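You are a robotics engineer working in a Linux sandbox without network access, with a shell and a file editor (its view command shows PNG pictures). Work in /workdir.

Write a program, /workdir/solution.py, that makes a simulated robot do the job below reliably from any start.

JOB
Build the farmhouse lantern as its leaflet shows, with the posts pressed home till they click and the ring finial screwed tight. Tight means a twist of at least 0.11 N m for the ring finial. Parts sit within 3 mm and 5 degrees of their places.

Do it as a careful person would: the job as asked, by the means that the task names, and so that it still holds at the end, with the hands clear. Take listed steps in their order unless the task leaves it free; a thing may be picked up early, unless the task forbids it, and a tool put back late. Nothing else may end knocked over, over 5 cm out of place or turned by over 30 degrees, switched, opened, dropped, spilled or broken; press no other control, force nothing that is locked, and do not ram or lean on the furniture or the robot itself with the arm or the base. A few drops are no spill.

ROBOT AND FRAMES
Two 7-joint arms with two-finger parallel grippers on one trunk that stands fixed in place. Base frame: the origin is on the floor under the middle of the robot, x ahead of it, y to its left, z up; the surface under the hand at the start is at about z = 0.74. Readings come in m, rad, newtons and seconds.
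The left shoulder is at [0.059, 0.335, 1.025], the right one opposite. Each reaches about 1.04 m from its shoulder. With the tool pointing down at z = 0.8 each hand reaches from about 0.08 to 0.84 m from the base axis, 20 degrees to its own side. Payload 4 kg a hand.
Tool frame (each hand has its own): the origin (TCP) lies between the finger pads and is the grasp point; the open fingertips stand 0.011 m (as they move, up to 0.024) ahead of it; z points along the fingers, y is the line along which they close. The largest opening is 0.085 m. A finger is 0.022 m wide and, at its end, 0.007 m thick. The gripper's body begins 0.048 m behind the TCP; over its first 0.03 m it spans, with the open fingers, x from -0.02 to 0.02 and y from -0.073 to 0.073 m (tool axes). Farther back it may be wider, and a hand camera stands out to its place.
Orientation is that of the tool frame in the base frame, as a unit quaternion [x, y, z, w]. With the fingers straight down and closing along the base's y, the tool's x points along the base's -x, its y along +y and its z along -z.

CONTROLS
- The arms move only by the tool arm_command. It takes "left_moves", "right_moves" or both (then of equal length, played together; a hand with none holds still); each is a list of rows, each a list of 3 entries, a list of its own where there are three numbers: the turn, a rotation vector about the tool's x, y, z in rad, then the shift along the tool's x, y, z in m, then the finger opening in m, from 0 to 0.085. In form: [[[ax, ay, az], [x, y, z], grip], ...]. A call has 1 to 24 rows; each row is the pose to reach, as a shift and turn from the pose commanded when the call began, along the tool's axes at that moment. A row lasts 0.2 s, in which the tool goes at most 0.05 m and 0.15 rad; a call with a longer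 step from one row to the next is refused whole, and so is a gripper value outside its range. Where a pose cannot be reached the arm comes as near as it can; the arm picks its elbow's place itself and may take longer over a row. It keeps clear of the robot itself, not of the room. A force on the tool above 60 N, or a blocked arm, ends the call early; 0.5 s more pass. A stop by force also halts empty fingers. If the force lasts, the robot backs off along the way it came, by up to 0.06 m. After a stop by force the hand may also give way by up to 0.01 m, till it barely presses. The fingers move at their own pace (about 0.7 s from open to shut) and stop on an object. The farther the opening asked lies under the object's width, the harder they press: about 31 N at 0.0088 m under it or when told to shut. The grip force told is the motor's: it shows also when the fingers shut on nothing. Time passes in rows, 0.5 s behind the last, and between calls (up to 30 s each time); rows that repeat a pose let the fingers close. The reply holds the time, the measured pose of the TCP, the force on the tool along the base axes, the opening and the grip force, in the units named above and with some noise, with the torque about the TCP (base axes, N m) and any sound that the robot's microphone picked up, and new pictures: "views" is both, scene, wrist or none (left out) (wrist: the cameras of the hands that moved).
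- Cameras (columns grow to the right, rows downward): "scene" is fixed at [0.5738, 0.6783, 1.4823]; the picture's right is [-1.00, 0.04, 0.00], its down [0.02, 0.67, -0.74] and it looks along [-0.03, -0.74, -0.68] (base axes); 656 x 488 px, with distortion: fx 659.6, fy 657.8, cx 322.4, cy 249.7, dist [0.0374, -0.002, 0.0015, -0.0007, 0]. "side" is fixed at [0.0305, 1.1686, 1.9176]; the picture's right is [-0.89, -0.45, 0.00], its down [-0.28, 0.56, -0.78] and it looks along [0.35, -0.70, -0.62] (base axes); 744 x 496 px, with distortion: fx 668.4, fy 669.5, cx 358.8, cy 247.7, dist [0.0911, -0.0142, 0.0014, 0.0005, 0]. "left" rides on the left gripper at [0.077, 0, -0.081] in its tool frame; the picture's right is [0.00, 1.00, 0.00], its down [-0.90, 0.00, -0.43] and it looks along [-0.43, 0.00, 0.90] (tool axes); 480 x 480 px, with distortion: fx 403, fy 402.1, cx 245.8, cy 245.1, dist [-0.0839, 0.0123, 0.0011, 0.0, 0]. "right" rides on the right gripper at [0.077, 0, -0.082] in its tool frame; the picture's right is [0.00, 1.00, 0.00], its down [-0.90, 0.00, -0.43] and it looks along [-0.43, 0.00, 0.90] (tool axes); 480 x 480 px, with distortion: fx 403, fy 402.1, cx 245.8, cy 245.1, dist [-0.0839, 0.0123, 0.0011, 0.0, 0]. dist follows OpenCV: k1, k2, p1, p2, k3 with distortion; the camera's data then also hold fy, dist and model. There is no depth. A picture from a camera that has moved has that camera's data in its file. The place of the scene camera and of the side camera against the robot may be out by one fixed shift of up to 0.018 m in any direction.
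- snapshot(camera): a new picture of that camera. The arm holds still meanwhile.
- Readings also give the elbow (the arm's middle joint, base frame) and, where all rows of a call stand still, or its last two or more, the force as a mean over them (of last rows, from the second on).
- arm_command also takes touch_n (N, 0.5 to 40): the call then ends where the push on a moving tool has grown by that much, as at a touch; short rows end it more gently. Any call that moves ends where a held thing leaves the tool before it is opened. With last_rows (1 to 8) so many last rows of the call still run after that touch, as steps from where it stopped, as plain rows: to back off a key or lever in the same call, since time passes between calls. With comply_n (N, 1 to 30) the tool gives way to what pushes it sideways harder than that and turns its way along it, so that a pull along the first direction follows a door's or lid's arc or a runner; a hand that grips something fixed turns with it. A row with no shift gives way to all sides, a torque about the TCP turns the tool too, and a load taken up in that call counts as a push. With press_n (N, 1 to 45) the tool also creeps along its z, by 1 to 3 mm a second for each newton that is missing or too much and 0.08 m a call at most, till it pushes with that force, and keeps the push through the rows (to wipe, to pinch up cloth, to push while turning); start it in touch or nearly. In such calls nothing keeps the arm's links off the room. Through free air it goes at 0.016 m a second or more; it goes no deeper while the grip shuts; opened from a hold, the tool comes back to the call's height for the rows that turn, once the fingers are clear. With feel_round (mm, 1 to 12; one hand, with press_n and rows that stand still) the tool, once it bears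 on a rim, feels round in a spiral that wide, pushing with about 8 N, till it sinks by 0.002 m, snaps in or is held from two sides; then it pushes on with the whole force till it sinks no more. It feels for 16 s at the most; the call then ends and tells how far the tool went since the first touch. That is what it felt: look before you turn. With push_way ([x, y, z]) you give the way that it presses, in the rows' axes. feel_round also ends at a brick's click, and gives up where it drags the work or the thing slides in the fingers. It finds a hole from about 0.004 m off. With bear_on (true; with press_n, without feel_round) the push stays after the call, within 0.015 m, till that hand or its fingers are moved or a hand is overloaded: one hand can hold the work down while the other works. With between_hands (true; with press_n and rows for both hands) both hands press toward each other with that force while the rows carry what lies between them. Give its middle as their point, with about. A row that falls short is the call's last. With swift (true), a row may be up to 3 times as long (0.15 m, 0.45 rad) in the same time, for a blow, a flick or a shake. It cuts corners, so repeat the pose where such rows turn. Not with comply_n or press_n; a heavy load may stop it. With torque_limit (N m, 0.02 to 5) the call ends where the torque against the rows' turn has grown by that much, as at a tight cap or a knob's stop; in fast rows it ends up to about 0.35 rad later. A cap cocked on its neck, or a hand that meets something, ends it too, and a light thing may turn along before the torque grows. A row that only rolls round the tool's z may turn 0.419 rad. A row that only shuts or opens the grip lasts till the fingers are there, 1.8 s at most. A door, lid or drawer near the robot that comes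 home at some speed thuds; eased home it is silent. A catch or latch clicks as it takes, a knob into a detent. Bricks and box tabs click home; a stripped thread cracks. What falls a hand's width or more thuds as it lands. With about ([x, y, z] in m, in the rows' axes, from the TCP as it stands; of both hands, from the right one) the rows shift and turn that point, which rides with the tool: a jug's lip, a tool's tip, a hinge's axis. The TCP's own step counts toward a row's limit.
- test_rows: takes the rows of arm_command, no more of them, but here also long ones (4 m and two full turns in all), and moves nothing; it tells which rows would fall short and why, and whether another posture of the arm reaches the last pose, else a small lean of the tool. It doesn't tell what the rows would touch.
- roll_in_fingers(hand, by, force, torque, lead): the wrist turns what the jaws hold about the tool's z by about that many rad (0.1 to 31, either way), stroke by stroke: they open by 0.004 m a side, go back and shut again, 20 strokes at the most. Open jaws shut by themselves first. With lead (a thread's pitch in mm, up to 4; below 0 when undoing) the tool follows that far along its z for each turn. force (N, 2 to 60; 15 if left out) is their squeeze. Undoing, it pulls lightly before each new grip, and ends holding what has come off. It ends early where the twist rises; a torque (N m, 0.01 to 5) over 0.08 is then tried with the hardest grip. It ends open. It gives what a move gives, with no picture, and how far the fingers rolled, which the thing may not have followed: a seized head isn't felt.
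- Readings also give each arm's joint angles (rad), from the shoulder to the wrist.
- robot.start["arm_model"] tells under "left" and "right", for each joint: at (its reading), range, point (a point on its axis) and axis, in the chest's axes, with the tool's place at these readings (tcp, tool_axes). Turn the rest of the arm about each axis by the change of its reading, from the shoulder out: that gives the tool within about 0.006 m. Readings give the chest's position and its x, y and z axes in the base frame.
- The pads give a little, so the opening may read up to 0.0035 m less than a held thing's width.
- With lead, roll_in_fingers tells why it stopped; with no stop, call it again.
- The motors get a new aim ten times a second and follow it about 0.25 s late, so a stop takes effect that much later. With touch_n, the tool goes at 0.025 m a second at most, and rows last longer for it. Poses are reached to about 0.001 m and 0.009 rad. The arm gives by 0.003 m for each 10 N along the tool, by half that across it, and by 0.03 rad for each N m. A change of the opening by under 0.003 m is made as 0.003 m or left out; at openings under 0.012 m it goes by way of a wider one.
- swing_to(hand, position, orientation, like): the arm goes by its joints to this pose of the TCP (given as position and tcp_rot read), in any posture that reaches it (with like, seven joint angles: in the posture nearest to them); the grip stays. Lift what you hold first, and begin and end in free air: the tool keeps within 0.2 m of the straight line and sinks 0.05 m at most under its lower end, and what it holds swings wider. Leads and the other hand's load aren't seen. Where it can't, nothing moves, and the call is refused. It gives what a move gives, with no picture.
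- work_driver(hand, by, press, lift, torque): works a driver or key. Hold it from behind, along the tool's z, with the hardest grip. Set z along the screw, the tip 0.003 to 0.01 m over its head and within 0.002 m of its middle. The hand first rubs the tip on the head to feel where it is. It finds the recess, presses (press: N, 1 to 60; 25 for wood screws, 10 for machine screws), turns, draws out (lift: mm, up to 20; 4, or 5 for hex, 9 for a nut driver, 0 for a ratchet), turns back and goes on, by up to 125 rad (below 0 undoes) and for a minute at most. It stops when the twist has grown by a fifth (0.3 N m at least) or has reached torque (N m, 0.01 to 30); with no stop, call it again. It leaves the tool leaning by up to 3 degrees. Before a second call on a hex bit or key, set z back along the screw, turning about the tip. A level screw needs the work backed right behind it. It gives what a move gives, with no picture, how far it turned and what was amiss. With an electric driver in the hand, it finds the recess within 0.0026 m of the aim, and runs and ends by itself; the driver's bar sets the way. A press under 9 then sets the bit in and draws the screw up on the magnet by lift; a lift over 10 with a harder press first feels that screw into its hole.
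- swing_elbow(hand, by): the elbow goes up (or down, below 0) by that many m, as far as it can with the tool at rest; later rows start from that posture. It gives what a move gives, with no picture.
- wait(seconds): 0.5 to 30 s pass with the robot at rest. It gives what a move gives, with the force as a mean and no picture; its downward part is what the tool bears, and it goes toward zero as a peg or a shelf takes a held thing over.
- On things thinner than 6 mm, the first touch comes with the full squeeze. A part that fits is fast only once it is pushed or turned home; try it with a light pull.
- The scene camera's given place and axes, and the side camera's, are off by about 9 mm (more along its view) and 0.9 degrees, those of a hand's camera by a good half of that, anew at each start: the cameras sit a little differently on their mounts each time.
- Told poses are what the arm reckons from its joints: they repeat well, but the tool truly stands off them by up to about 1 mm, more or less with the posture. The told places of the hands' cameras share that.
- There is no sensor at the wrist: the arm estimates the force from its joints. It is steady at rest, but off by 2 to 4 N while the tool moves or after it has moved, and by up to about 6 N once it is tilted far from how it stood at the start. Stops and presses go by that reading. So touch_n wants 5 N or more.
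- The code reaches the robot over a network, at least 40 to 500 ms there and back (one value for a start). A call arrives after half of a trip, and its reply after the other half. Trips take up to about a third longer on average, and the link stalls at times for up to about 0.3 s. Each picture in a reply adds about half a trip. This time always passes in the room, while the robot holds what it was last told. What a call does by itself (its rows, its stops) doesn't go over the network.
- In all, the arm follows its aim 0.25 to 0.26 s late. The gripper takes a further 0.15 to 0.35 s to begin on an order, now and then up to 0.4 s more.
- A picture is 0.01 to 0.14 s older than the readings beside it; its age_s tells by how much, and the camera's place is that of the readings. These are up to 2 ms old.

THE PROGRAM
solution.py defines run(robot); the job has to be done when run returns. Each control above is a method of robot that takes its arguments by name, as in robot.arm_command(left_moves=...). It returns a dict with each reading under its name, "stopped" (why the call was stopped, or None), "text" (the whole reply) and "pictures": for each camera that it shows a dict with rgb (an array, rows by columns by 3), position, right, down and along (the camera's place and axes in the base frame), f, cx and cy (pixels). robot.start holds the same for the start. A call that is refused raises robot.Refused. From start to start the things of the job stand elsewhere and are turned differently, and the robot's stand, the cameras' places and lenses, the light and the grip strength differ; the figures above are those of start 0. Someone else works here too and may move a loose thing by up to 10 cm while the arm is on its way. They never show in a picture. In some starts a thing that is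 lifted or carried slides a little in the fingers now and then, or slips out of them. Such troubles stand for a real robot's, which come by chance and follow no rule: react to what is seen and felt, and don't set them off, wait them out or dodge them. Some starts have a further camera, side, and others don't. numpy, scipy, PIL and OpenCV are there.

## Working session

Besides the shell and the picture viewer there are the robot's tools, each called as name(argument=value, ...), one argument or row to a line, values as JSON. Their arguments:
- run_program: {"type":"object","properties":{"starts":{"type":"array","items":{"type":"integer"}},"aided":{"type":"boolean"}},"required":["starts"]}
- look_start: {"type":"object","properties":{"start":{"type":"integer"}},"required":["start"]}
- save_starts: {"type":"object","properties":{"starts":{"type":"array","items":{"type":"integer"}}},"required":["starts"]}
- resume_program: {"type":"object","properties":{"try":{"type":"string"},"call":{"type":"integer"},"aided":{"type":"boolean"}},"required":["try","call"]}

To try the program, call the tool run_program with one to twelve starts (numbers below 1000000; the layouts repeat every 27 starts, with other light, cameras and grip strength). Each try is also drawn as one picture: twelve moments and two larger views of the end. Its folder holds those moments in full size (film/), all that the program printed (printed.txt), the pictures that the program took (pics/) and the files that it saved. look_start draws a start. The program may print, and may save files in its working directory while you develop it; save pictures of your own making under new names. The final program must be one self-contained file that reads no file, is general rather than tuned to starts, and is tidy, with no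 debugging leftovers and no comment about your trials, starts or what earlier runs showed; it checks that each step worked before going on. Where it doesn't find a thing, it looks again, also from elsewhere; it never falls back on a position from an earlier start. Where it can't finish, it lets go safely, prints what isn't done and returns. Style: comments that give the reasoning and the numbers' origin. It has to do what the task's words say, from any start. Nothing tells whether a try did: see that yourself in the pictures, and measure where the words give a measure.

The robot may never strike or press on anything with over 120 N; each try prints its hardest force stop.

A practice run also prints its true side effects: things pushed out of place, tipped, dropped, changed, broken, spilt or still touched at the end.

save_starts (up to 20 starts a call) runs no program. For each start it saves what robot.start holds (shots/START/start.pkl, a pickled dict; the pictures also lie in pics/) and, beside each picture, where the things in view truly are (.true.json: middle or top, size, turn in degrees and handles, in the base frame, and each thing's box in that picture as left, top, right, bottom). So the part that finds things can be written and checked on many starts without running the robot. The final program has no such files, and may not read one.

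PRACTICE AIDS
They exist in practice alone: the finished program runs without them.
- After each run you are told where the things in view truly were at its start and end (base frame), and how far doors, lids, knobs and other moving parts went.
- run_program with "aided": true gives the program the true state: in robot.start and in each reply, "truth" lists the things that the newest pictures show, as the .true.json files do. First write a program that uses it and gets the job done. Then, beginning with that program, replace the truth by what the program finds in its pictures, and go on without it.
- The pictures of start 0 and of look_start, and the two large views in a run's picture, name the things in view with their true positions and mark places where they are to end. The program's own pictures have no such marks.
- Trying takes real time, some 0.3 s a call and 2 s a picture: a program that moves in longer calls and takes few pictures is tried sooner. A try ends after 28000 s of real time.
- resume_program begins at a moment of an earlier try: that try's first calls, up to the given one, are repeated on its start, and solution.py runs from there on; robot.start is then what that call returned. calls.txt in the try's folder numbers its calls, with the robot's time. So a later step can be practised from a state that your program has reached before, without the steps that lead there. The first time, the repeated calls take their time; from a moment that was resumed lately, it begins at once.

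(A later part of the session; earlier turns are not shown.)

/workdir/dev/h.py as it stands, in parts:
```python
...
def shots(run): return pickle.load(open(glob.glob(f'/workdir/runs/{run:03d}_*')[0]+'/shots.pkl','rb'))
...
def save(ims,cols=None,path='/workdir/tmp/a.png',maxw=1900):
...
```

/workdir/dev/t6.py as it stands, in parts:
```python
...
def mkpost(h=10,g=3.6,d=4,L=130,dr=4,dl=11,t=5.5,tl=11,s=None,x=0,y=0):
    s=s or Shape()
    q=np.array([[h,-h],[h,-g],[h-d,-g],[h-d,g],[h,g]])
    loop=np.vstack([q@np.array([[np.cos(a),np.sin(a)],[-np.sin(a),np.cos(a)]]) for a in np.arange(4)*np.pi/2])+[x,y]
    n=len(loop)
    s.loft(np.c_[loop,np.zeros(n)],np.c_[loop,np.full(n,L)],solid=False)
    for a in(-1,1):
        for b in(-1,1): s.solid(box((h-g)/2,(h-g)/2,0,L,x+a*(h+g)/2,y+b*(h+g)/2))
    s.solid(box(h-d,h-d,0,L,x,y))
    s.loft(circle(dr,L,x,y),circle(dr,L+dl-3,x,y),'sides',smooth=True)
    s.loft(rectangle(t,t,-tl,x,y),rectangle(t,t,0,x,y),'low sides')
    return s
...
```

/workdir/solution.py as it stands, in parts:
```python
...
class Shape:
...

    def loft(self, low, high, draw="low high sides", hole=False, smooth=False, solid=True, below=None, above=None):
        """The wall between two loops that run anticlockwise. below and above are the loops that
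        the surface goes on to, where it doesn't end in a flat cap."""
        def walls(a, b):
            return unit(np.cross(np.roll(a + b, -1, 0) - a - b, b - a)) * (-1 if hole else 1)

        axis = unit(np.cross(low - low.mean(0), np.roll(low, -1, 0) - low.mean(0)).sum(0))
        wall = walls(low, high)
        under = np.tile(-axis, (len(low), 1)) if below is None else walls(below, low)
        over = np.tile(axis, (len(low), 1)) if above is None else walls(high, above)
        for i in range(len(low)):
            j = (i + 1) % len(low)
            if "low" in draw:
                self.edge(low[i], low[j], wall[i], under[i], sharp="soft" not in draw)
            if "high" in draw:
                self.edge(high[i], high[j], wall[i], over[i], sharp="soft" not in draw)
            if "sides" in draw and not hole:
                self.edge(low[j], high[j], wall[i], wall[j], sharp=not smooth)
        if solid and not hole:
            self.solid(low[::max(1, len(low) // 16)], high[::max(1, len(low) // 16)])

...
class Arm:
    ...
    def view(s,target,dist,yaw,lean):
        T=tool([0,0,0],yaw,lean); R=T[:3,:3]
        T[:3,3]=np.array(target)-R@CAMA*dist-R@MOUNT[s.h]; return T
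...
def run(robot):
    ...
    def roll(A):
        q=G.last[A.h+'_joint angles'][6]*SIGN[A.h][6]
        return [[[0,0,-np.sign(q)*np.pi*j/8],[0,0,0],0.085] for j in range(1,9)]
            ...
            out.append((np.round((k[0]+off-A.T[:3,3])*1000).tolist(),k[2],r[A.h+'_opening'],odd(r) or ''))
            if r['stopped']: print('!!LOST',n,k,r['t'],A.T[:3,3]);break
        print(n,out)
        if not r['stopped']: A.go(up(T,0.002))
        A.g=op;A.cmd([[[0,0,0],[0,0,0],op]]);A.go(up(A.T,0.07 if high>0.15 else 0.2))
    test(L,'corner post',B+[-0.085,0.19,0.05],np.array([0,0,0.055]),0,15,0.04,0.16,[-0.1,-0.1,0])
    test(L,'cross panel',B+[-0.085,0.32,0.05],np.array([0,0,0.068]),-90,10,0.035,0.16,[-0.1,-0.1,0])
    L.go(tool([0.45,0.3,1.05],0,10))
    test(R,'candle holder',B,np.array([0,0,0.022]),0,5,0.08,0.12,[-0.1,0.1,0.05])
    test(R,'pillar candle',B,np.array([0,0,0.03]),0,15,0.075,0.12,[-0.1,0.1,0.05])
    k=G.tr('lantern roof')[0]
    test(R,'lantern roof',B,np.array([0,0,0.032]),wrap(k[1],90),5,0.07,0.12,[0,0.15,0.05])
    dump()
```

View /workdir/tmp/a.png

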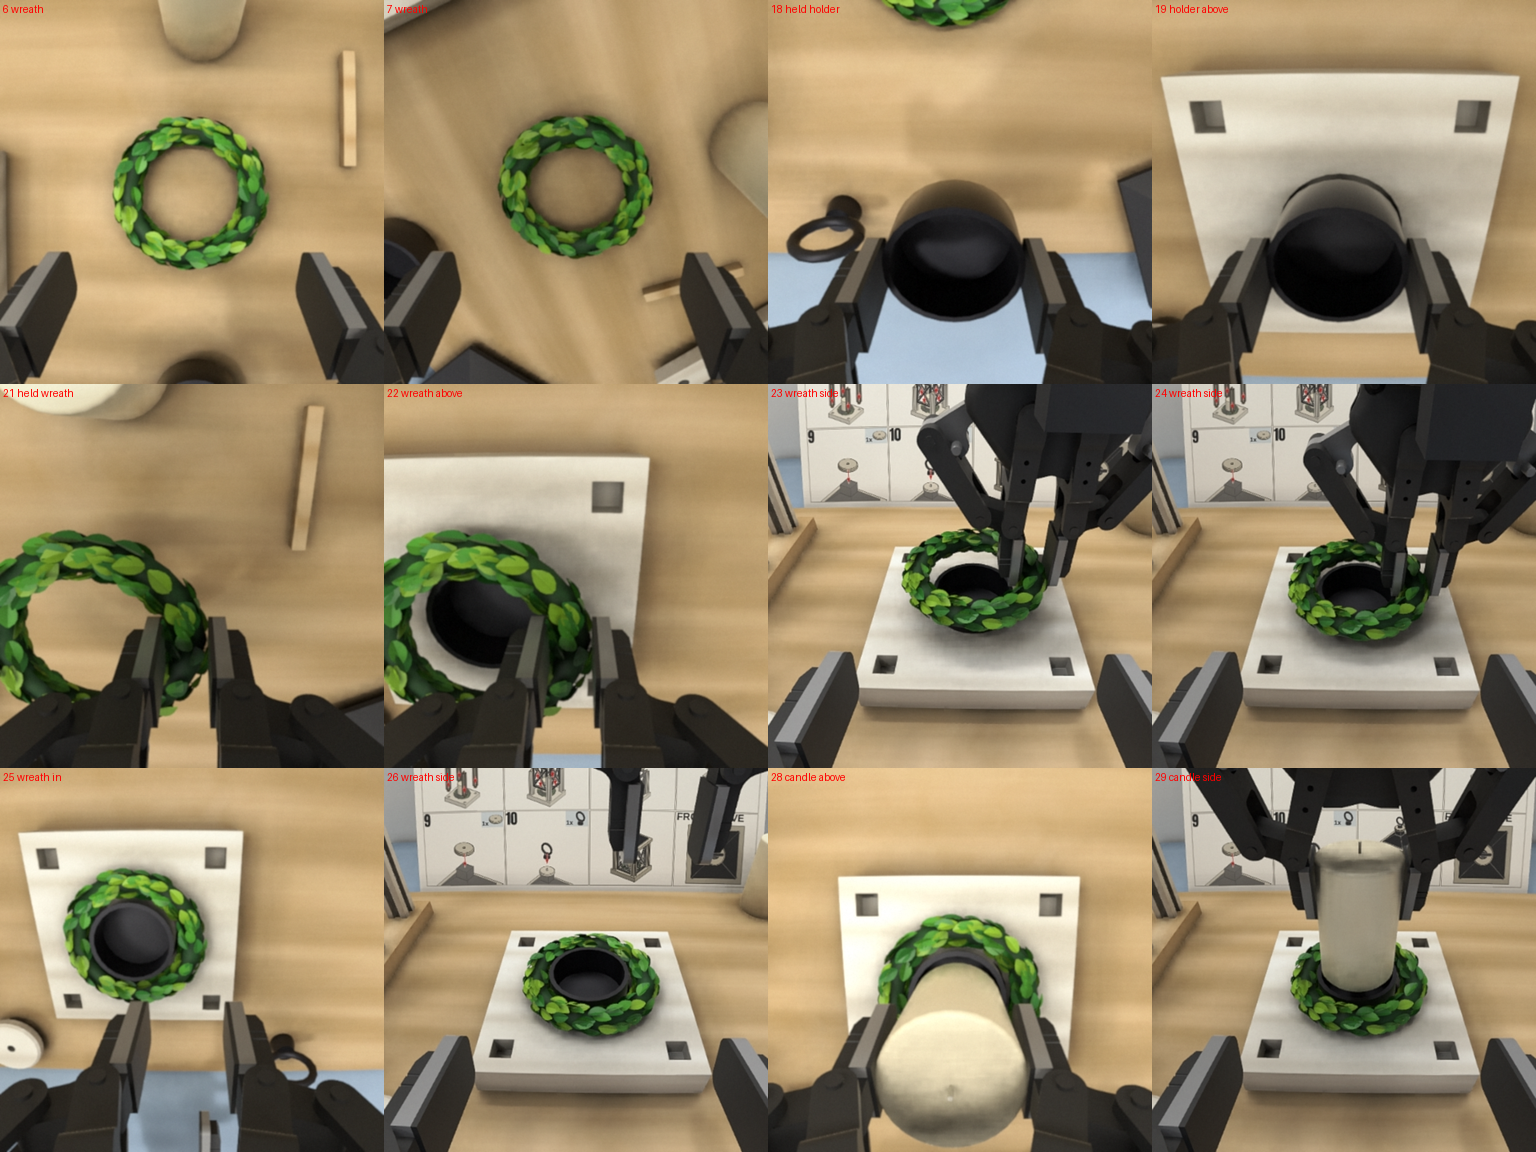

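```bash
cd /workdir; mkdir -p old; cp src/a_geom.py src/b_view.py old/; cp solution.py old/exp16.py
cat > src/a_geom.py <<'EOF'
import heapq
from functools import cached_property, lru_cache

import cv2
import numpy as np
from scipy.spatial import ConvexHull
from scipy.spatial.transform import Rotation

MM = 0.001
DEG = np.pi / 180
X, Y, Z = np.eye(3)


class Mishap(Exception):
    """A step went wrong in a way that a fresh look and another try may mend."""


# ------------------------------------------------------------------------------------------
# Rigid motions, as 4 x 4 matrices
# ------------------------------------------------------------------------------------------

def norm(v):
    return np.linalg.norm(v, axis=-1)


def unit(v):
    v = np.asarray(v, float)
    return v / np.maximum(norm(v), 1e-12)[..., None]


def pose(axes=None, place=(0, 0, 0)):
    T = np.eye(4)
    if axes is not None:
        T[:3, :3] = axes
    T[:3, 3] = place
    return T


def shift(*by):
    return pose(place=by[0] if len(by) == 1 else by)


def turn(rotation_vector):
    return pose(cv2.Rodrigues(np.asarray(rotation_vector, float))[0])


def turn_about(point, rotation_vector):
    return shift(point) @ turn(rotation_vector) @ shift(-np.asarray(point))


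def inv(T):
    return pose(T[:3, :3].T, -T[:3, :3].T @ T[:3, 3])


def apply(T, points):
    return np.asarray(points, float) @ T[:3, :3].T + T[:3, 3]


def rotvec(T):
    return Rotation.from_matrix(T[:3, :3]).as_rotvec()


def to_six(T):
    return np.r_[rotvec(T), T[:3, 3]]


def from_six(v):
    return shift(v[3:]) @ turn(v[:3])


def apart(A, B):
    """The distance and the angle between two poses."""
    return norm(A[:3, 3] - B[:3, 3]), norm(rotvec(inv(A) @ B))


def between(A, B, share):
    return A @ from_six(to_six(inv(A) @ B) * share)


def angle_between(a, b):
    return float(np.arctan2(norm(np.cross(a, b)), np.dot(a, b)))


def swing(a, b):
    """The shortest turn that takes direction a to direction b."""
    axis = np.cross(a, b)
    if norm(axis) < 1e-9:
        axis = np.cross(a, X if abs(unit(a)[0]) < 0.9 else Y)
    return turn(unit(axis) * angle_between(a, b))


def wrap(angle, period=2 * np.pi):
    return (angle + period / 2) % period - period / 2


def heading(v):
    return np.arctan2(v[..., 1], v[..., 0])


def level(angle):
    """The horizontal unit vector with this heading."""
    return np.array([np.cos(angle), np.sin(angle), 0.0])


def upright(place, yaw=0.0):
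    return shift(place) @ turn(Z * yaw)


def raised(T, by):
    return shift(0, 0, by) @ T


def backed(T, by):
    """A tool pose, drawn back along its fingers."""
    return T @ shift(0, 0, -by)


def tilt_of(T):
    return angle_between(T[:3, 2], Z)


def yaw_of(T):
    return heading((swing(T[:3, 2], Z) @ T)[:3, 0])


# ------------------------------------------------------------------------------------------
# Shapes: sampled edges (to compare with pictures) and convex solids (to hide and to hit)
# ------------------------------------------------------------------------------------------

def rectangle(half_x, half_y, z, x=0.0, y=0.0):
    return np.array([[x + a * half_x, y + b * half_y, z] for a, b in ((1, -1), (1, 1), (-1, 1), (-1, -1))])


def circle(radius, z, x=0.0, y=0.0, count=None):
    count = count or (48 if radius > 15 else 16)
    a = np.arange(count) * 2 * np.pi / count
    return np.c_[x + radius * np.cos(a), y + radius * np.sin(a), np.full(count, float(z))]


def box(half_x, half_y, low, high, x=0.0, y=0.0):
    return np.vstack([rectangle(half_x, half_y, low, x, y), rectangle(half_x, half_y, high, x, y)])


class Solid:
    """The convex hull of some points (mm), kept as planes (m): normals @ p <= offsets inside."""

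    def __init__(self, *points):
        points = np.vstack(points) * MM
        hull = ConvexHull(points)
        planes = np.unique(np.round(hull.equations, 6), axis=0)
        self.corners, self.triangles = points[hull.vertices], points[hull.simplices]
        self.normals, self.offsets = planes[:, :3], -planes[:, 3]
        self.middle = self.corners.mean(0)
        self.radius = norm(self.corners - self.middle).max()

    @cached_property
    def points(self):
        """Points along the edges. Two convex solids that overlap have an edge of one in the other."""
        spacing = max(3 * MM, self.radius / 12)
        a, b = self.triangles.reshape(-1, 3), np.roll(self.triangles, 1, 1).reshape(-1, 3)
        shares = np.linspace(0, 1, int(2 * self.radius / spacing) + 2)[:, None, None]
        points = (a + shares * (b - a)).reshape(-1, 3)
        return np.vstack([self.corners, points[np.unique(np.round(points / spacing), axis=0, return_index=True)[1]]])

    def distance(self, points):
        """Below zero inside; outside never more than the true distance."""
        return (points @ self.normals.T - self.offsets).max(-1)

    def hides(self, eye, points, grow):
        """Which points lie behind this solid, grown by a margin, as seen from the eye."""
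        rays = points - eye
        lengths = norm(rays)
        towards = self.middle - eye
        near = towards @ towards - np.maximum(rays @ towards / lengths, 0) ** 2 < (self.radius + 2 * abs(grow)) ** 2
        hidden = np.zeros(len(points), bool)
        if near.any():
            rate = rays[near] @ self.normals.T
            room = self.offsets + grow - self.normals @ eye
            at = room / np.where(np.abs(rate) < 1e-12, 1e-12, rate)
            enter = np.where(rate < 0, at, 0.0).max(1)
            leave = np.where(rate >= 0, at, np.inf).min(1)
            hidden[near] = (enter < leave) & (enter < 1 - 3 * max(grow, 0) / lengths[near])
        return hidden


class Shape:
    """Built from measures in mm. Every edge sample knows the normals of its two faces, which
    tell from any side whether it is an outline, a crease or hidden. Of what is added while
    dark is set only the outline counts, since black faces barely differ."""

    SPACING = 2.0

    def __init__(self, dark=False):
        self.dark = dark
        self.solids = []
        self.samples = np.zeros((0, 14))  # place, direction, two normals, sharp, dark

    @cached_property
    def corners(self):
        return np.vstack([solid.corners for solid in self.solids])

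    @cached_property
    def middle(self):
        return (self.corners.min(0) + self.corners.max(0)) / 2

    def edge(self, a, b, face, other_face, sharp=True):
        a, b = np.asarray(a, float), np.asarray(b, float)
        count = max(1, round(norm(b - a) / self.SPACING))
        points = a + (np.arange(count)[:, None] + 0.5) / count * (b - a)
        rest = np.r_[unit(b - a), unit(face), unit(other_face), sharp and not self.dark, self.dark]
        self.samples = np.vstack([self.samples, np.c_[points * MM, np.tile(rest, (count, 1))]])

    def solid(self, *corners):
        self.solids.append(Solid(*corners))

    def loft(self, low, high, draw="low high sides", hole=False, solid=True, below=None, above=None):
        """The wall between two loops that run anticlockwise. below and above are the loops that
        the surface goes on to, where it doesn't end in a flat cap."""
        def walls(a, b):
            return unit(np.cross(np.roll(a + b, -1, 0) - a - b, b - a)) * (-1 if hole else 1)

        axis = unit(np.cross(low - low.mean(0), np.roll(low, -1, 0) - low.mean(0)).sum(0))
        wall = walls(low, high)
        under = np.tile(-axis, (len(low), 1)) if below is None else walls(below, low)
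        over = np.tile(axis, (len(low), 1)) if above is None else walls(high, above)
        for i in range(len(low)):
            j = (i + 1) % len(low)
            if "low" in draw:
                self.edge(low[i], low[j], wall[i], under[i])
            if "high" in draw:
                self.edge(high[i], high[j], wall[i], over[i])
            if "sides" in draw:
                self.edge(low[j], high[j], wall[i], wall[j], sharp=wall[i] @ wall[j] < 0.85)
        if solid and not hole:
            step = max(1, len(low) // 24)
            self.solid(low[::step], high[::step])

    def torus(self, radius, tube, where, count):
        """A ring round the z axis of where (whose place is in mm)."""
        loops = [apply(where, circle(radius + tube * np.cos(a), tube * np.sin(a), count=count))
                 for a in np.linspace(0, 2 * np.pi, 24, endpoint=False)]
        for k, loop in enumerate(loops):
            ahead = np.roll(loop, -1, 0) - loop
            faces = unit(np.cross(ahead, loop - loops[k - 1])), unit(np.cross(ahead, loops[(k + 1) % 24] - loop))
            rows = np.c_[(loop + ahead / 2) * MM, unit(ahead), faces[0], faces[1], np.zeros(count), np.full(count, self.dark)]
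            self.samples = np.vstack([self.samples, rows])
        step = count // 12
        for i in range(0, count, step):
            self.solid(*[loop[[i, (i + step) % count]] for loop in loops[::3]])


class Body:
    """Solids at a pose, and how much further off than usual the hands keep from them."""

    def __init__(self, solids, T, padding=0.0):
        self.solids, self.T, self.padding = solids, T, padding


class Room:
    """Bodies, made ready for asking how near something comes to them."""

    def __init__(self, bodies):
        self.items = [(solid, inv(body.T), body.padding) for body in bodies for solid in body.solids]
        self.normals = np.vstack([solid.normals @ back[:3, :3] for solid, back, _ in self.items])
        self.offsets = np.concatenate([solid.offsets - solid.normals @ back[:3, 3] + padding for solid, back, padding in self.items])
        self.firsts = np.cumsum([0] + [len(solid.offsets) for solid, _, _ in self.items[:-1]])

    def distances(self, points):
        return np.maximum.reduceat(points @ self.normals.T - self.offsets, self.firsts, axis=1)

    def gap(self, solids, T, enough):
        """The least distance of these solids from the room, or enough if it is more."""
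        rough = self.distances(apply(T, [s.middle for s in solids])) - np.array([[s.radius] for s in solids])
        least = enough
        for i, k in sorted(np.argwhere(rough < enough), key=lambda pair: rough[tuple(pair)]):
            if rough[i, k] >= least or least < 0:
                break
            other, back, padding = self.items[k]
            M = back @ T
            least = min(least, other.distance(apply(M, solids[i].points)).min() - padding,
                        solids[i].distance(apply(inv(M), other.points)).min() - padding)
        return least
EOF
cat > src/b_view.py <<'EOF'


# ------------------------------------------------------------------------------------------
# Pictures, and fitting shapes to their edges
# ------------------------------------------------------------------------------------------

class Unknown:
    """A pose to be estimated, with its prior spread about and along its own axes."""

    def __init__(self, T, turn_sigma, shift_sigma):
        self.T = self.prior = np.array(T, float)
        self.sigma = np.r_[np.broadcast_to(turn_sigma, 3), np.broadcast_to(shift_sigma, 3)]


class Inverse:
    """The inverse of an Unknown, as a link in a chain of poses."""

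    def __init__(self, of):
        self.of = of

    @property
    def T(self):
        return inv(self.of.T)


def product(chain):
    T = np.eye(4)
    for link in chain:
        T = T @ (link if isinstance(link, np.ndarray) else link.T)
    return T


def backwards(chain):
    return [inv(k) if isinstance(k, np.ndarray) else k.of if isinstance(k, Inverse) else Inverse(k) for k in chain[::-1]]


def slopes(chain, points, gains, unknowns):
    """How gains . (chain @ points) changes with small turns and shifts of the unknowns."""
    rows = np.zeros((len(points), 6 * len(unknowns)))
    for k, link in enumerate(chain):
        inverted = isinstance(link, Inverse)
        for column, unknown in enumerate(unknowns):
            if unknown is (link.of if inverted else link):
                cut = k if inverted else k + 1
                local = gains @ product(chain[:cut])[:3, :3]
                moved = np.c_[np.cross(apply(product(chain[cut:]), points), local), local]
                rows[:, 6 * column:6 * column + 6] += -moved if inverted else moved
    return rows


def sample(image, pixels):
    """Bilinear look-up for any array of pixel places."""
    flat = pixels.reshape(-1, 2).astype(np.float32)
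    padded = np.pad(flat, ((0, -len(flat) % 1024), (0, 0))).reshape(-1, 1024, 2)
    values = cv2.remap(image, padded, None, cv2.INTER_LINEAR, borderMode=cv2.BORDER_REPLICATE)
    return values.reshape((-1,) + image.shape[2:])[:len(flat)].reshape(pixels.shape[:-1] + image.shape[2:])


class View:
    """One picture. chain is the camera's pose as a product of known and unknown poses; screens
    are the bodies of the robot as they stood when it was taken."""

    def __init__(self, picture, chain, screens=()):
        self.picture, self.chain, self.screens = picture, list(chain), list(screens)
        self.focal = np.array([picture["f"], picture.get("fy", picture["f"])])
        self.centre = np.array([picture["cx"], picture["cy"]])
        self.dist = np.asarray(picture.get("dist", np.zeros(5)), float)
        self.size = np.array(picture["rgb"].shape[1::-1])

    @cached_property
    def image(self):
        return cv2.GaussianBlur(self.picture["rgb"].astype(np.float32), (0, 0), 0.6)

    @property
    def T(self):
        return product(self.chain)

    def pixels(self, points):
        """Camera frame to pixels, by OpenCV's lens model. What is behind or far aside lands far out."""
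        p = np.clip(points[..., :2] / np.maximum(points[..., 2:], 1e-3), -1.5, 1.5)
        x, y = p[..., 0], p[..., 1]
        k1, k2, p1, p2, k3 = self.dist
        r2 = x * x + y * y
        radial = 1 + r2 * (k1 + r2 * (k2 + r2 * k3))
        bent = np.stack([x * radial + 2 * p1 * x * y + p2 * (r2 + 2 * x * x),
                         y * radial + p1 * (r2 + 2 * y * y) + 2 * p2 * x * y], -1)
        return bent * self.focal + self.centre

    def project(self, points):
        return self.pixels(apply(inv(self.T), points))

    def inside(self, pixels, border=3):
        return ((pixels > border) & (pixels < self.size - 1 - border)).all(-1)

    def on_plane(self, pixels, z):
        """The points at height z that these pixels look at."""
        K = np.array([[self.focal[0], 0, self.centre[0]], [0, self.focal[1], self.centre[1]], [0, 0, 1]])
        flat = cv2.undistortPoints(np.asarray(pixels, float).reshape(-1, 1, 2), K, self.dist)[:, 0]
        T = self.T
        rays = np.c_[flat, np.ones(len(flat))] @ T[:3, :3].T
        return T[:3, 3] + rays * ((z - T[2, 3]) / np.minimum(rays[:, 2], -1e-3))[:, None]

    def hidden(self, points, bodies):
        """Which of these points (base frame) lie behind the robot or one of the bodies."""
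        eye = self.T[:3, 3]
        hidden = np.zeros(len(points), bool)
        for body in self.screens + list(bodies):
            back = inv(body.T)
            local, lens = apply(back, points), apply(back, eye)
            for solid in body.solids:
                if solid.distance(lens) > 3 * MM:
                    hidden |= solid.hides(lens, local, 0.8 * MM)
        return hidden


class Sight:
    """One shape in one view. chain leads from the shape's frame to the camera's; others are
    the bodies that may stand in front of it."""

    FAINT = 2.5  # grey levels per pixel; the grain alone gives up to about 2

    def __init__(self, view, shape, chain, others=()):
        self.view, self.shape, self.chain, self.others = view, shape, chain, others
        self.choose()

    def choose(self):
        """Keep the edge samples that can be seen from the camera."""
        M = product(self.chain)
        eye = inv(M)[:3, 3]
        s = self.shape.samples
        towards = unit(eye - s[:, :3])
        first, second = (s[:, 6:9] * towards).sum(1), (s[:, 9:12] * towards).sum(1)
        # A crease beside a face that is seen nearly edge-on merges with that face's far edge.
        keep = ((first > 0) != (second > 0)) | ((s[:, 12] > 0) & (np.minimum(first, second) > 0.08))
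        s = s[keep & (np.abs((s[:, 3:6] * towards).sum(1)) < 0.998)]
        s = s[self.view.inside(self.view.pixels(apply(M, s[:, :3])))]
        if len(s):
            for solid in self.shape.solids:
                s = s[~solid.hides(eye, s[:, :3], -0.25 * MM)]
            s = s[~self.view.hidden(apply(self.view.T @ M, s[:, :3]), self.others)]
        self.samples = s

    def lay_out(self):
        """Pixels of the samples, their outward normals in the picture, and how many pixels a
        sample moves along that normal for a step in the camera's frame."""
        M, s = product(self.chain), self.samples
        points = apply(M, s[:, :3])
        self.at = self.view.pixels(points)
        slope = np.stack([self.view.pixels(points + 1e-5 * axis) - self.at for axis in np.eye(3)], -1) / 1e-5
        along = np.einsum("nij,nj->ni", slope, s[:, 3:6] @ M[:3, :3].T)
        normal = unit(along[:, ::-1] * [1, -1])
        gain = np.einsum("ni,nij->nj", normal, slope)
        sign = np.where((gain * ((s[:, 6:9] + s[:, 9:12]) @ M[:3, :3].T)).sum(1) < 0, -1.0, 1.0)[:, None]
        self.normal, self.gain = normal * sign, gain * sign
        # Samples closer than two pixels tell the same thing, so they share one vote.
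        self.vote = np.minimum(norm(along) * self.shape.SPACING * MM / 2, 1.0)

    def measure(self, reach):
        """For each sample, how far along its normal the picture's edge lies, and how clear that is."""
        self.lay_out()
        steps = np.arange(-reach - 1.5, reach + 1.6, 0.5)
        line = self.at[:, None] + steps[:, None] * self.normal[:, None]
        beside = (self.normal[:, ::-1] * [1, -1])[:, None]
        profile = sum(sample(self.view.image, line + k * beside) for k in (-1, 0, 1)) / 3
        change = profile[:, 2:] - profile[:, :-2]
        strength = np.sqrt((change ** 2).mean(-1))
        strength[(self.samples[:, 13:] > 0) & (change.sum(-1) < 0)] = 0
        before, here, after = strength[:, :-2], strength[:, 1:-1], strength[:, 2:]
        peak = (here >= before) & (here > after) & (here > self.FAINT)
        offset = steps[2:-2] + 0.25 * (before - after) / np.minimum(before - 2 * here + after, -1e-6) * peak
        merit = peak * np.sqrt(here) * np.exp(-0.5 * (offset / (0.7 * reach)) ** 2)
        best = np.arange(len(merit)), merit.argmax(1)
        self.offset = offset[best]
        self.clear = np.where(merit[best] > 0, np.clip(here[best] / 12, 0, 1), 0.0)

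    def matched(self, within):
        """The votes of the samples that lie on an edge, and the votes of all that should show."""
        if not len(self.samples):
            return 0.0, 0.0
        self.measure(within + 1)
        return float(self.vote @ ((np.abs(self.offset) < within) & (self.clear > 0.25))), float(self.vote.sum())


def agreement(sights, within=1.2):
    """The share of the expected edges that the pictures show; a mere glimpse counts for little."""
    hits, total = np.sum([(0.0, 0.0)] + [sight.matched(within) for sight in sights], 0)
    return hits / (total + 8)


def unknowns_of(sights):
    links = [link.of if isinstance(link, Inverse) else link for sight in sights for link in sight.chain]
    return list({id(link): link for link in links if isinstance(link, Unknown)}.values())


def fit(sights, reaches=(8, 6, 4, 3, 2, 2, 1.5)):
    """Move the unknown poses till the shapes' edges lie on the pictures' edges: robust least
    squares, with the search narrowing from round to round. One edge is found to about 0.15 px,
    but its samples all err alike; counting 1 px for each keeps the priors at their due weight."""
    unknowns = unknowns_of(sights)
    prior = np.concatenate([u.sigma for u in unknowns]) ** -2
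    for number, reach in enumerate(reaches):
        if number in (2, 5):
            for sight in sights:
                sight.choose()
        seen = [sight for sight in sights if len(sight.samples)]
        if not seen:
            return
        for sight in seen:
            sight.measure(reach)
        J = np.vstack([slopes(sight.chain, sight.samples[:, :3], sight.gain, unknowns) for sight in seen])
        offsets = np.concatenate([sight.offset for sight in seen])
        weights = np.concatenate([sight.clear * sight.vote for sight in seen])
        away = np.concatenate([to_six(inv(u.prior) @ u.T) for u in unknowns])
        step = np.zeros(len(prior))
        for scale in (0.8, 0.5, 0.3, 0.25):
            robust = weights / (1 + ((offsets - J @ step) / (scale * reach)) ** 2) ** 2
            step = np.linalg.solve(J.T @ (J * robust[:, None]) + np.diag(prior), J.T @ (robust * offsets) - prior * away)
        for k, u in enumerate(unknowns):
            u.T = u.T @ from_six(step[6 * k:6 * k + 6])


def doubt(sights, chain, points):
    """How well these sights can tell the x and y of points at the end of chain (worst sigma)."""
    unknowns = unknowns_of(sights)
    H = np.diag(np.concatenate([u.sigma for u in unknowns]) ** -2)
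    for sight in sights:
        if len(sight.samples):
            sight.lay_out()
            J = slopes(sight.chain, sight.samples[:, :3], sight.gain, unknowns)
            H += J.T @ (J * sight.vote[:, None])
    J = slopes(chain, np.repeat(points, 2, 0), np.tile([X, Y], (len(points), 1)), unknowns)
    return float(np.sqrt(np.diag(J @ np.linalg.solve(H, J.T)).max()))
EOF
cat > src/c_parts.py <<'EOF'


# ------------------------------------------------------------------------------------------
# The kit. All measures are in mm, taken from close pictures of the parts and from the jaws.
# ------------------------------------------------------------------------------------------

PITCH = 52.0          # sockets, dowels and panels lie this far from the lantern's axis
POST_LENGTH = 130.0   # from shoulder to top, without tenon and dowel
CHIMNEY_TOP = 65.3    # above the roof's lip
STUD_TOP = 83.0
CORNERS = [(a * PITCH, b * PITCH) for a in (1, -1) for b in (1, -1)]


def base_shape():
    """Origin: the middle of the top face."""
    s = Shape()
    s.loft(rectangle(68, 68, -24), rectangle(68, 68, 0), "high")
    s.loft(circle(27.8, -12), circle(27.8, 0), "high", hole=True)
    for x, y in CORNERS:
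        s.loft(rectangle(6.4, 6.4, -12, x, y), rectangle(6.4, 6.4, 0, x, y), "high", hole=True)
    return s


def holder_shape():
    s = Shape(dark=True)
    s.loft(circle(27, 0), circle(27, 26))
    s.dark = False
    s.loft(circle(24, 4), circle(24, 26), "high", hole=True)
    return s


def wreath_shape():
    s = Shape(dark=True)
    s.torus(37, 8, shift(0, 0, 8), 96)
    return s


def candle_shape():
    s = Shape()
    s.loft(circle(23.4, 0), circle(23.4, 78))
    return s


def post_shape():
    """Origin: the shoulder over the tenon. Each side has a groove 7.2 wide and 4 deep."""
    s = Shape()
    side = np.array([[10, -10, 0], [10, -3.6, 0], [6, -3.6, 0], [6, 3.6, 0], [10, 3.6, 0]])
    loop = np.vstack([apply(turn(Z * k * np.pi / 2), side) for k in range(4)])
    s.loft(loop, loop + Z * POST_LENGTH, solid=False)
    for x, y, _ in rectangle(6.8, 6.8, 0):
        s.solid(box(3.2, 3.2, 0, POST_LENGTH, x, y))
    s.solid(box(6, 6, 0, POST_LENGTH))
    s.loft(rectangle(5.5, 5.5, -11), rectangle(6, 6, 0), "low sides")
    s.loft(circle(4, POST_LENGTH), circle(4, POST_LENGTH + 8), "sides")
    s.solid(circle(4, POST_LENGTH + 8, count=8), circle(2.5, POST_LENGTH + 11, count=8))
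    return s


def panel_shape():
    """Origin: the middle of the lower edge; x is across. Bars 10 x 6, diagonals 7 x 4."""
    s = Shape(dark=True)
    outline = np.array([(0, -43.5, 0), (0, 43.5, 0), (0, 45.5, 2), (0, 45.5, 129), (0, -45.5, 129), (0, -45.5, 2)])
    s.loft(outline - 3 * X, outline + 3 * X, solid=False)
    for sign in (1, -1):
        for window in ([(-31.3, -54.5), (31.3, -54.5), (0, -6.4)], [(35.5, -48.1), (35.5, 48.1), (4.2, 0)]):
            loop = np.array([(0, sign * y, 64.5 + sign * z) for y, z in window])
            for i, half in enumerate((3, 2, 2)):
                a, b = loop[i], loop[(i + 1) % 3]
                for face in (X, -X):
                    s.edge(a + half * face, b + half * face, np.cross(X, b - a), face)
        s.solid(box(3, 5, 2, 129, 0, sign * 40.5))
        s.solid(box(3, 43.5, 59.5 + sign * 59.5, 69.5 + sign * 59.5))
        s.solid([(x, sign * y, 64.5 + y * 54.5 / 35.5 + z) for x in (2, -2) for y in (35.5, -35.5) for z in (6.4, -6.4)])
    return s


def frame_shape():
    s = Shape()
    s.loft(rectangle(68, 68, 0), rectangle(68, 68, 12), solid=False)
    s.loft(rectangle(40, 40, 0), rectangle(40, 40, 12), "high", hole=True)
    for x, y in CORNERS:
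        s.loft(circle(4.55, 0, x, y), circle(4.55, 12, x, y), "high", hole=True)
    for side in (54, -54):
        s.solid(box(68, 14, 0, 12, 0, side))
        s.solid(box(14, 68, 0, 12, side, 0))
    return s


def roof_shape():
    """Origin: the middle of the lip's underside."""
    s = Shape(dark=True)
    eave, verge, neck = rectangle(56, 56, 8), rectangle(56, 56, 11.5), rectangle(16, 16, 42)
    s.loft(rectangle(38.7, 38.7, 0), rectangle(38.7, 38.7, 8), "low sides")
    s.loft(eave, verge, "low sides", above=neck)
    s.loft(verge, neck, "low sides", below=eave)
    s.loft(neck, rectangle(16, 16, CHIMNEY_TOP), "high sides")
    s.dark = False
    s.loft(circle(3, CHIMNEY_TOP), circle(3, STUD_TOP - 1), "sides")
    return s


def disc_shape():
    s = Shape()
    s.loft(circle(25, 1), circle(25, 8.5), above=circle(23.5, 10))
    s.loft(circle(25, 8.5), circle(23.5, 10), "high", below=circle(25, 1))
    s.loft(circle(3.5, 0), circle(3.5, 10), "high", hole=True)
    return s


def finial_shape():
    """Origin: the middle of the foot's underside; the ring lies in the x-z plane."""
    s = Shape(dark=True)
    s.torus(18, 3.3, shift(0, 0, 32.3) @ turn(X * np.pi / 2), 48)
    s.loft(circle(11, 0, count=24), circle(8, 13.5, count=24))
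    return s


def fingertip(opening):
    """How far the fingertips stand ahead of the TCP: they swing on links 57 mm long."""
    return (24 - 57 + np.sqrt(57 ** 2 - (opening / MM / 2 - 6) ** 2)) * MM


class Grasp:
    """T is the tool's pose in the part's frame; cost is how much less sure it is than the best."""

    def __init__(self, T, width, cost):
        self.T, self.width, self.cost = T, width, cost


def pinch(point, closing, width, bites, leans, approach=-Z, cost=0.0):
    """Grasps that shut along closing on a point, with the fingertips so far beyond it (the first
    of the bites is best), and the hand leaning about that line by these degrees, either way."""
    grasps = []
    for way in (closing, -closing):
        square = pose(np.c_[np.cross(way, approach), way, approach], np.array(point) * MM)
        for lean in sorted({sign * lean for lean in leans for sign in (1, -1)}):
            for rank, bite in enumerate(bites):
                T = square @ turn(Y * lean * DEG) @ shift(0, 0, bite * MM - fingertip(width * MM))
                grasps.append(Grasp(T, width * MM, cost + 0.5 * rank + (lean / 25) ** 2))
    return grasps


class Kind:
    """What is known of one sort of part beforehand.
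    turns:   how many turns about its z leave it the same (0: it is round)
    rests:   the directions in it that can point down when it lies still, the proper one first
    entry:   how far above its seat it first meets the lantern
    feet:    the points that meet the lantern first
    early:   how far above its seat it is let go, where a finger can't follow it"""

    def __init__(self, name, shape, colour, turns, rests, grasps=(), entry=0.0, feet=((0, 0, 0),), early=0.0):
        self.name, self.shape, self.colour, self.turns, self.grasps = name, shape, colour, turns, grasps
        self.rests = [swing(unit(down), -Z) for down in rests]
        self.entry, self.feet, self.early = entry * MM, np.array(feet) * MM, early * MM
        self.spins = np.array([turn(Z * 2 * np.pi * k / (turns or 24)) for k in range(turns or 24)])

    def nearest(self, T, like):
        """The pose that puts the part where T does, turned about its axis to be most like another."""
        yaw = yaw_of(inv(T) @ like)
        return T @ turn(Z * (yaw - wrap(yaw, 2 * np.pi / self.turns) if self.turns else yaw))


SLIGHT, STEEP = (0, 7, 14, 22), (0, 7, 14, 22, 30, 40, 50)

BASE = Kind("base", base_shape(), "white", 4, [-Z])
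HOLDER = Kind("candle holder", holder_shape(), "black", 0, [-Z, X],
              pinch((0, 0, 21), Y, 54, (5, 3), SLIGHT)
              + pinch((0, 0, 13), Y, 54, (8,), STEEP, X, cost=4) + pinch((0, 0, 5), Y, 54, (6,), SLIGHT, Z, cost=4),
              entry=12)
WREATH = Kind("wreath", wreath_shape(), "green", 0, [-Z],
              pinch((0, 37, 8), Y, 18, (4, 2.5), SLIGHT), entry=16, early=12.5)
CANDLE = Kind("candle", candle_shape(), "white", 0, [-Z, X],
              pinch((0, 0, 62), Y, 46.7, (14,), STEEP + (60, 70))
              + pinch((0, 0, 14), Y, 46.7, (10,), STEEP, X, cost=6),
              entry=22.5)
POST = Kind("post", post_shape(), "white", 4, [-Z, X],
            pinch((0, 0, 116), Y, 20, (14,), STEEP)
            + pinch((0, 0, 45), Y, 20, (7, 4), SLIGHT, X, cost=6),
            entry=11, feet=[(0, 0, -11)])
PANEL = Kind("panel", panel_shape(), "black", 2, [-Z, X],
             pinch((0, 0, 123), X, 6, (14,), STEEP)
             + pinch((0, 0, 5), Z, 10, (2,), (0,), X, cost=8) + pinch((0, 40.5, 55), Y, 10, (2,), (0,), X, cost=7),
             entry=POST_LENGTH, feet=[(0, 43, 0), (0, -43, 0)])
FRAME = Kind("top frame", frame_shape(), "white", 4, [-Z],
             pinch((0, 54, 7), Y, 28, (3.5, 1.5, 0), SLIGHT + (30,)),
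             entry=11, feet=[(x, y, 0) for x, y in CORNERS])
ROOF = Kind("roof", roof_shape(), "black", 4, [-Z, (0.8, 0, 0.6)],
            pinch((0, 0, 56), Y, 32, (8, 5), STEEP + (65, 80, 95)),
            entry=8, feet=rectangle(38, 38, 0))
DISC = Kind("disc", disc_shape(), "white", 0, [-Z],
            pinch((0, 0, 5), Y, 50, (5, 3, 1.5), SLIGHT), entry=STUD_TOP - CHIMNEY_TOP)
FINIAL = Kind("ring finial", finial_shape(), "black", 2, [-Z, (0, 1, 0.155)],
              pinch((0, 0, 32.3), Y, 6.6, (14,), SLIGHT)
              + pinch((0, 0, 30), X, 42.6, (4, 2.5), SLIGHT + (30,), Y, cost=6),
              entry=STUD_TOP - CHIMNEY_TOP - 10)
EOF
```

```text
(no output)
```

```bash
cd /workdir; grep -h -o "stopped in[^']*" runs/0*/printed.txt | sed 's/[0-9.]\+/N/g' | sort | uniq -c | sort -rn | cut -c1-260 | head -14; grep -h -o "heard[^']*" runs/0*/printed.txt | sort | uniq -c; grep -h -i -o ".\{30\}out of reach.\{120\}" runs/0*/printed.txt | head -3; grep -h REFUSED runs/0*/printed.txt | head -3
cat > dev/c1.py <<'EOF'
exec(open('/workdir/dev/h.py').read())
def classes(rgb):
    im=cv2.GaussianBlur(rgb.astype(np.float32),(0,0),0.6)+6
    r,g,b=np.log(im).transpose(2,0,1)
    warm=r-b; light=np.log(im.mean(-1)); green=g-(r+b)/2
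    return warm,light,green
out=[]
for k in (100,101,102,103):
    S=pickle.load(open(f'/workdir/runs/016_start{k}/shots.pkl','rb'))
    if k==100: print([(i,s[0],s[1][0]) for i,s in enumerate(S)])
    for i in (6,9):
        rgb=S[i][3]['pictures'][S[i][1]]['rgb']; w,l,g=classes(rgb)
        wood=(w>np.percentile(w,75)); print(k,i,'wood',np.median(w[wood]).round(2),np.median(l[wood]).round(2),np.median(g[wood]).round(2),'blue',np.percentile(w,8).round(2))
        if k in(100,103): out+=[rgb,cv2.applyColorMap(np.clip((w+0.4)*230,0,255).astype(np.uint8),cv2.COLORMAP_TURBO)[...,::-1]]
save(out,4)
EOF
python3 dev/c1.py
```

```text
     10 stopped in row N (left hand): the force on the tool changed by as much as was asked; the c 
      6 stopped in row N (right hand): the force on the tool changed by as much as was asked; the commanded pose now lies on the row
      6 stopped in row N (left hand): the force on the tool changed by as much as was asked; the  
      5 stopped in row N (right hand): the arm was blocked (upper arm on something outside); the commanded pose is now the measured one
      4 stopped in row N (right hand): the force on the tool changed by as much as was asked; the  
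      2 stopped in row N (right hand): the torque grew by the amount asked; the commanded pose is now the measured one N
      2 stopped in row N (right hand): the torque grew by the amount asked; the commanded pose is  
      2 stopped in row N (right hand): the held thing left the tool; the commanded pose is now the measured one
      2 stopped in row N (right hand): the arm was blocked; the commanded pose is now the measured one
      1 stopped in row N (right hand): the torque grew by the amount asked; the commanded pose is now the measured one
      1 stopped in row N (right hand): the torque grew by the amoun
      8 heard: snap
2, -0.255] 148.5 ['right hand out of reach, approached as far as the arm can: row 1', 'chest position: [-0.0, -0.0001, 1.0246]', 'chest axes: [[1.0, 0.0, 0.0], [0
3] o 0.0601 0.1  ["right hand out of reach, approached as far as the arm can: row 1 (row 1: the arm can't take that pose from this posture; short by 0.0 m and 0.0
[(0, 'start', 'l'), (1, 'start', 'r'), (2, 'survey', 'l'), (3, 'survey', 'r'), (4, 'cal', 'r'), (5, 'cal', 'r'), (6, 'survey', 'r'), (7, 'cal', 'l'), (8, 'cal', 'l'), (9, 'survey', 'l'), (10, 'pre corner post', 'l'), (11, 'at corner post', 'l'), (12, 'held corner post', 'l'), (13, 'held corner post', 'l'), (14, 'held corner post', 'l'), (15, 'pre cross panel', 'l'), (16, 'at cross panel', 'l'), (17, 'held cross panel', 'l'), (18, 'held cross panel', 'l'), (19, 'held cross panel', 'l'), (20, 'pre candle holder', 'r'), (21, 'at candle holder', 'r'), (22, 'held candle holder', 'r'), (23, 'held candle holder', 'r'), (24, 'held candle holder', 'r'), (25, 'pre pillar candle', 'r'), (26, 'at pillar candle', 'r'), (27, 'held pillar candle', 'r'), (28, 'held pillar candle', 'r'), (29, 'held pillar candle', 'r'), (30, 'pre lantern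 roof', 'r'), (31, 'at lantern roof', 'r'), (32, 'held lantern roof', 'r'), (33, 'held lantern roof', 'r'), (34, 'held lantern roof', 'r')]
100 6 wood 0.47 5.03 0.08 blue -0.2
100 9 wood 0.5 5.03 0.07 blue -0.17
101 6 wood 0.47 4.93 0.05 blue -0.19
101 9 wood 0.45 5.14 0.06 blue -0.19
102 6 wood 0.57 5.06 0.06 blue -0.09
102 9 wood 0.49 4.91 0.06 blue -0.17
103 6 wood 0.45 4.93 0.08 blue -0.22
103 9 wood 0.49 5.03 0.07 blue -0.17
```

View /workdir/tmp/a.png

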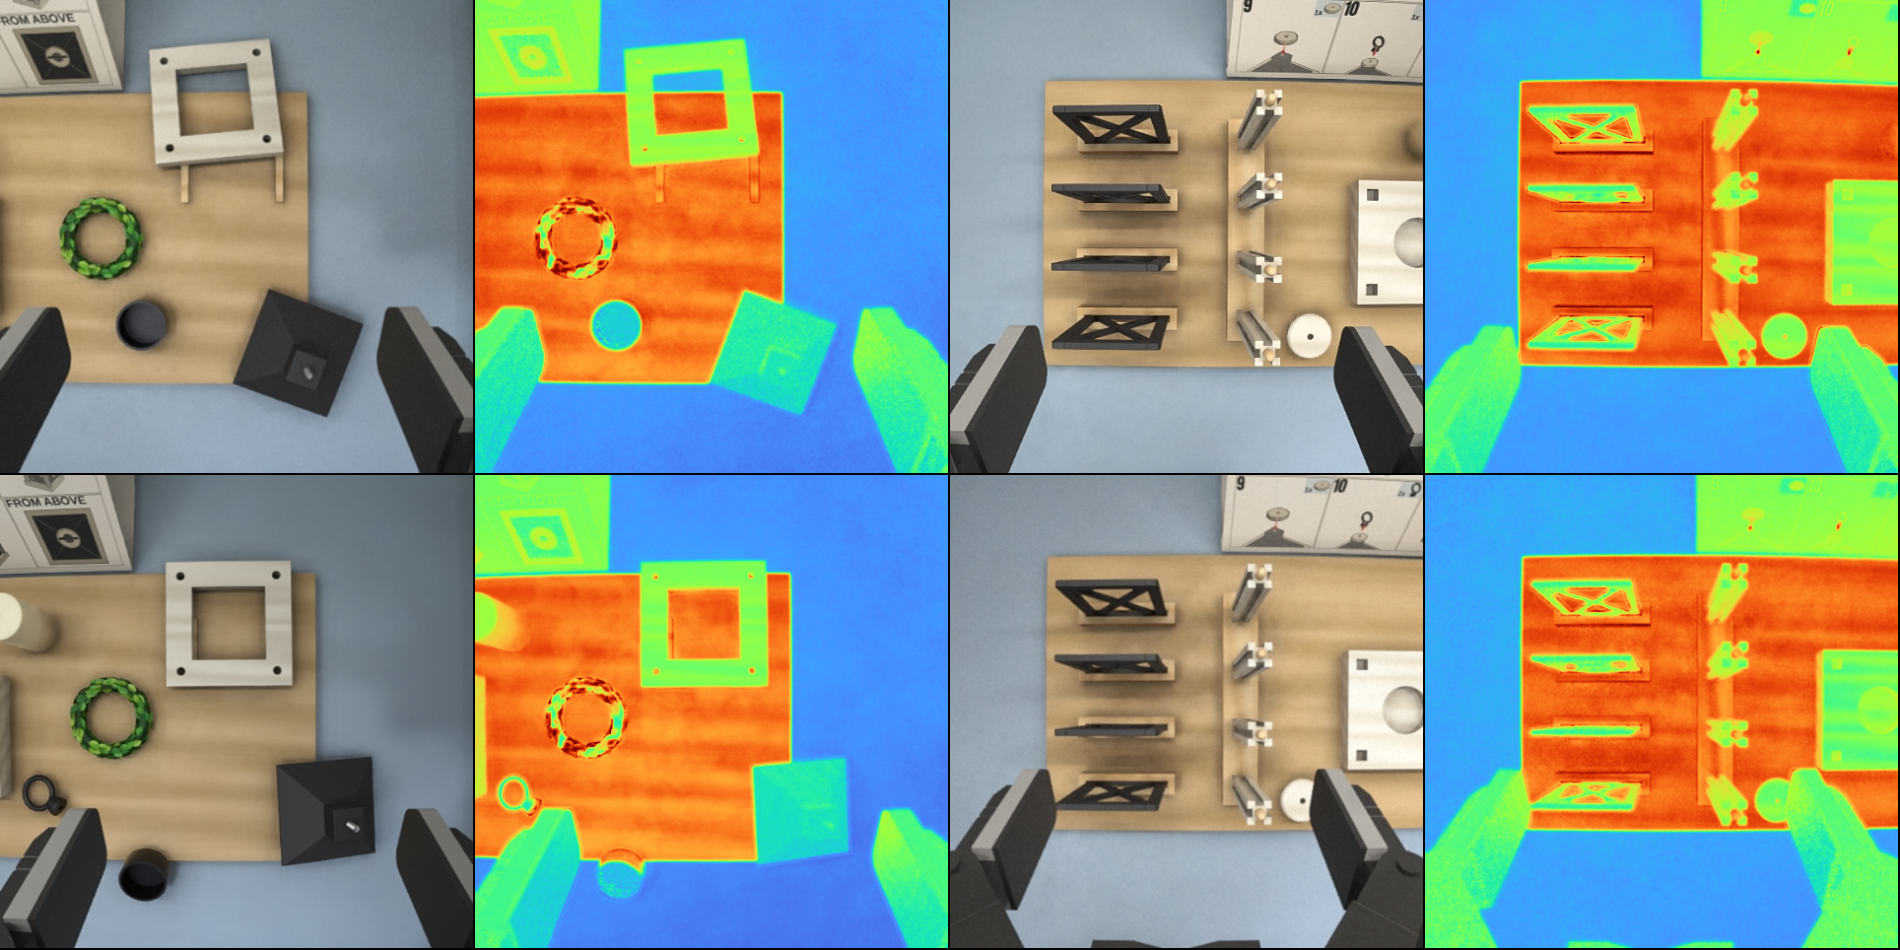

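```bash
cd /workdir; cat > dev/c1.py <<'EOF'
exec(open('/workdir/dev/h.py').read())
def ramp(x,a,b): return np.clip((x-a)/(b-a),0,1)
def classes(rgb):
    r,g,b=np.log(cv2.GaussianBlur(rgb.astype(np.float32),(0,0),0.6)+6).transpose(2,0,1)
    warm,red,light=r-b,r-g,(r+g+b)/3
    bright=light>np.percentile(light,90)-0.9
    wood=bright&(warm>0.33)&(red>0.1)
    ww,wr=np.median(warm[wood]),np.median(red[wood])
    ref=np.median(light[wood|(bright&(warm<-0.08))])
    warm=warm-ww;red=red-wr;light=light-ref
    green=ramp(g-np.maximum(r,b)+wr-0.12,0.03,0.13)
    black=ramp(light,-0.55,-0.8)*(1-green)
    white=ramp(red,-0.035,-0.075)*ramp(warm,-0.56,-0.47)*ramp(light,-0.85,-0.6)*(1-green)
    print(np.round([ww,wr,ref],2))
    return (np.stack([white,green,black],-1)*255).astype(np.uint8)
out=[]
for k,i in ((100,5),(101,6),(102,9),(103,6),(102,25),(101,20)):
    S=pickle.load(open(f'/workdir/runs/016_start{k}/shots.pkl','rb'))
    rgb=S[i][3]['pictures'][S[i][1]]['rgb']; out+=[rgb,classes(rgb)]
save(out,4)
EOF
python3 dev/c1.py
```

```text
[0.48 0.16 4.95]
[0.46 0.18 4.91]
[0.48 0.18 4.97]
[0.44 0.15 4.89]
[0.59 0.23 4.83]
[0.47 0.18 4.99]
```

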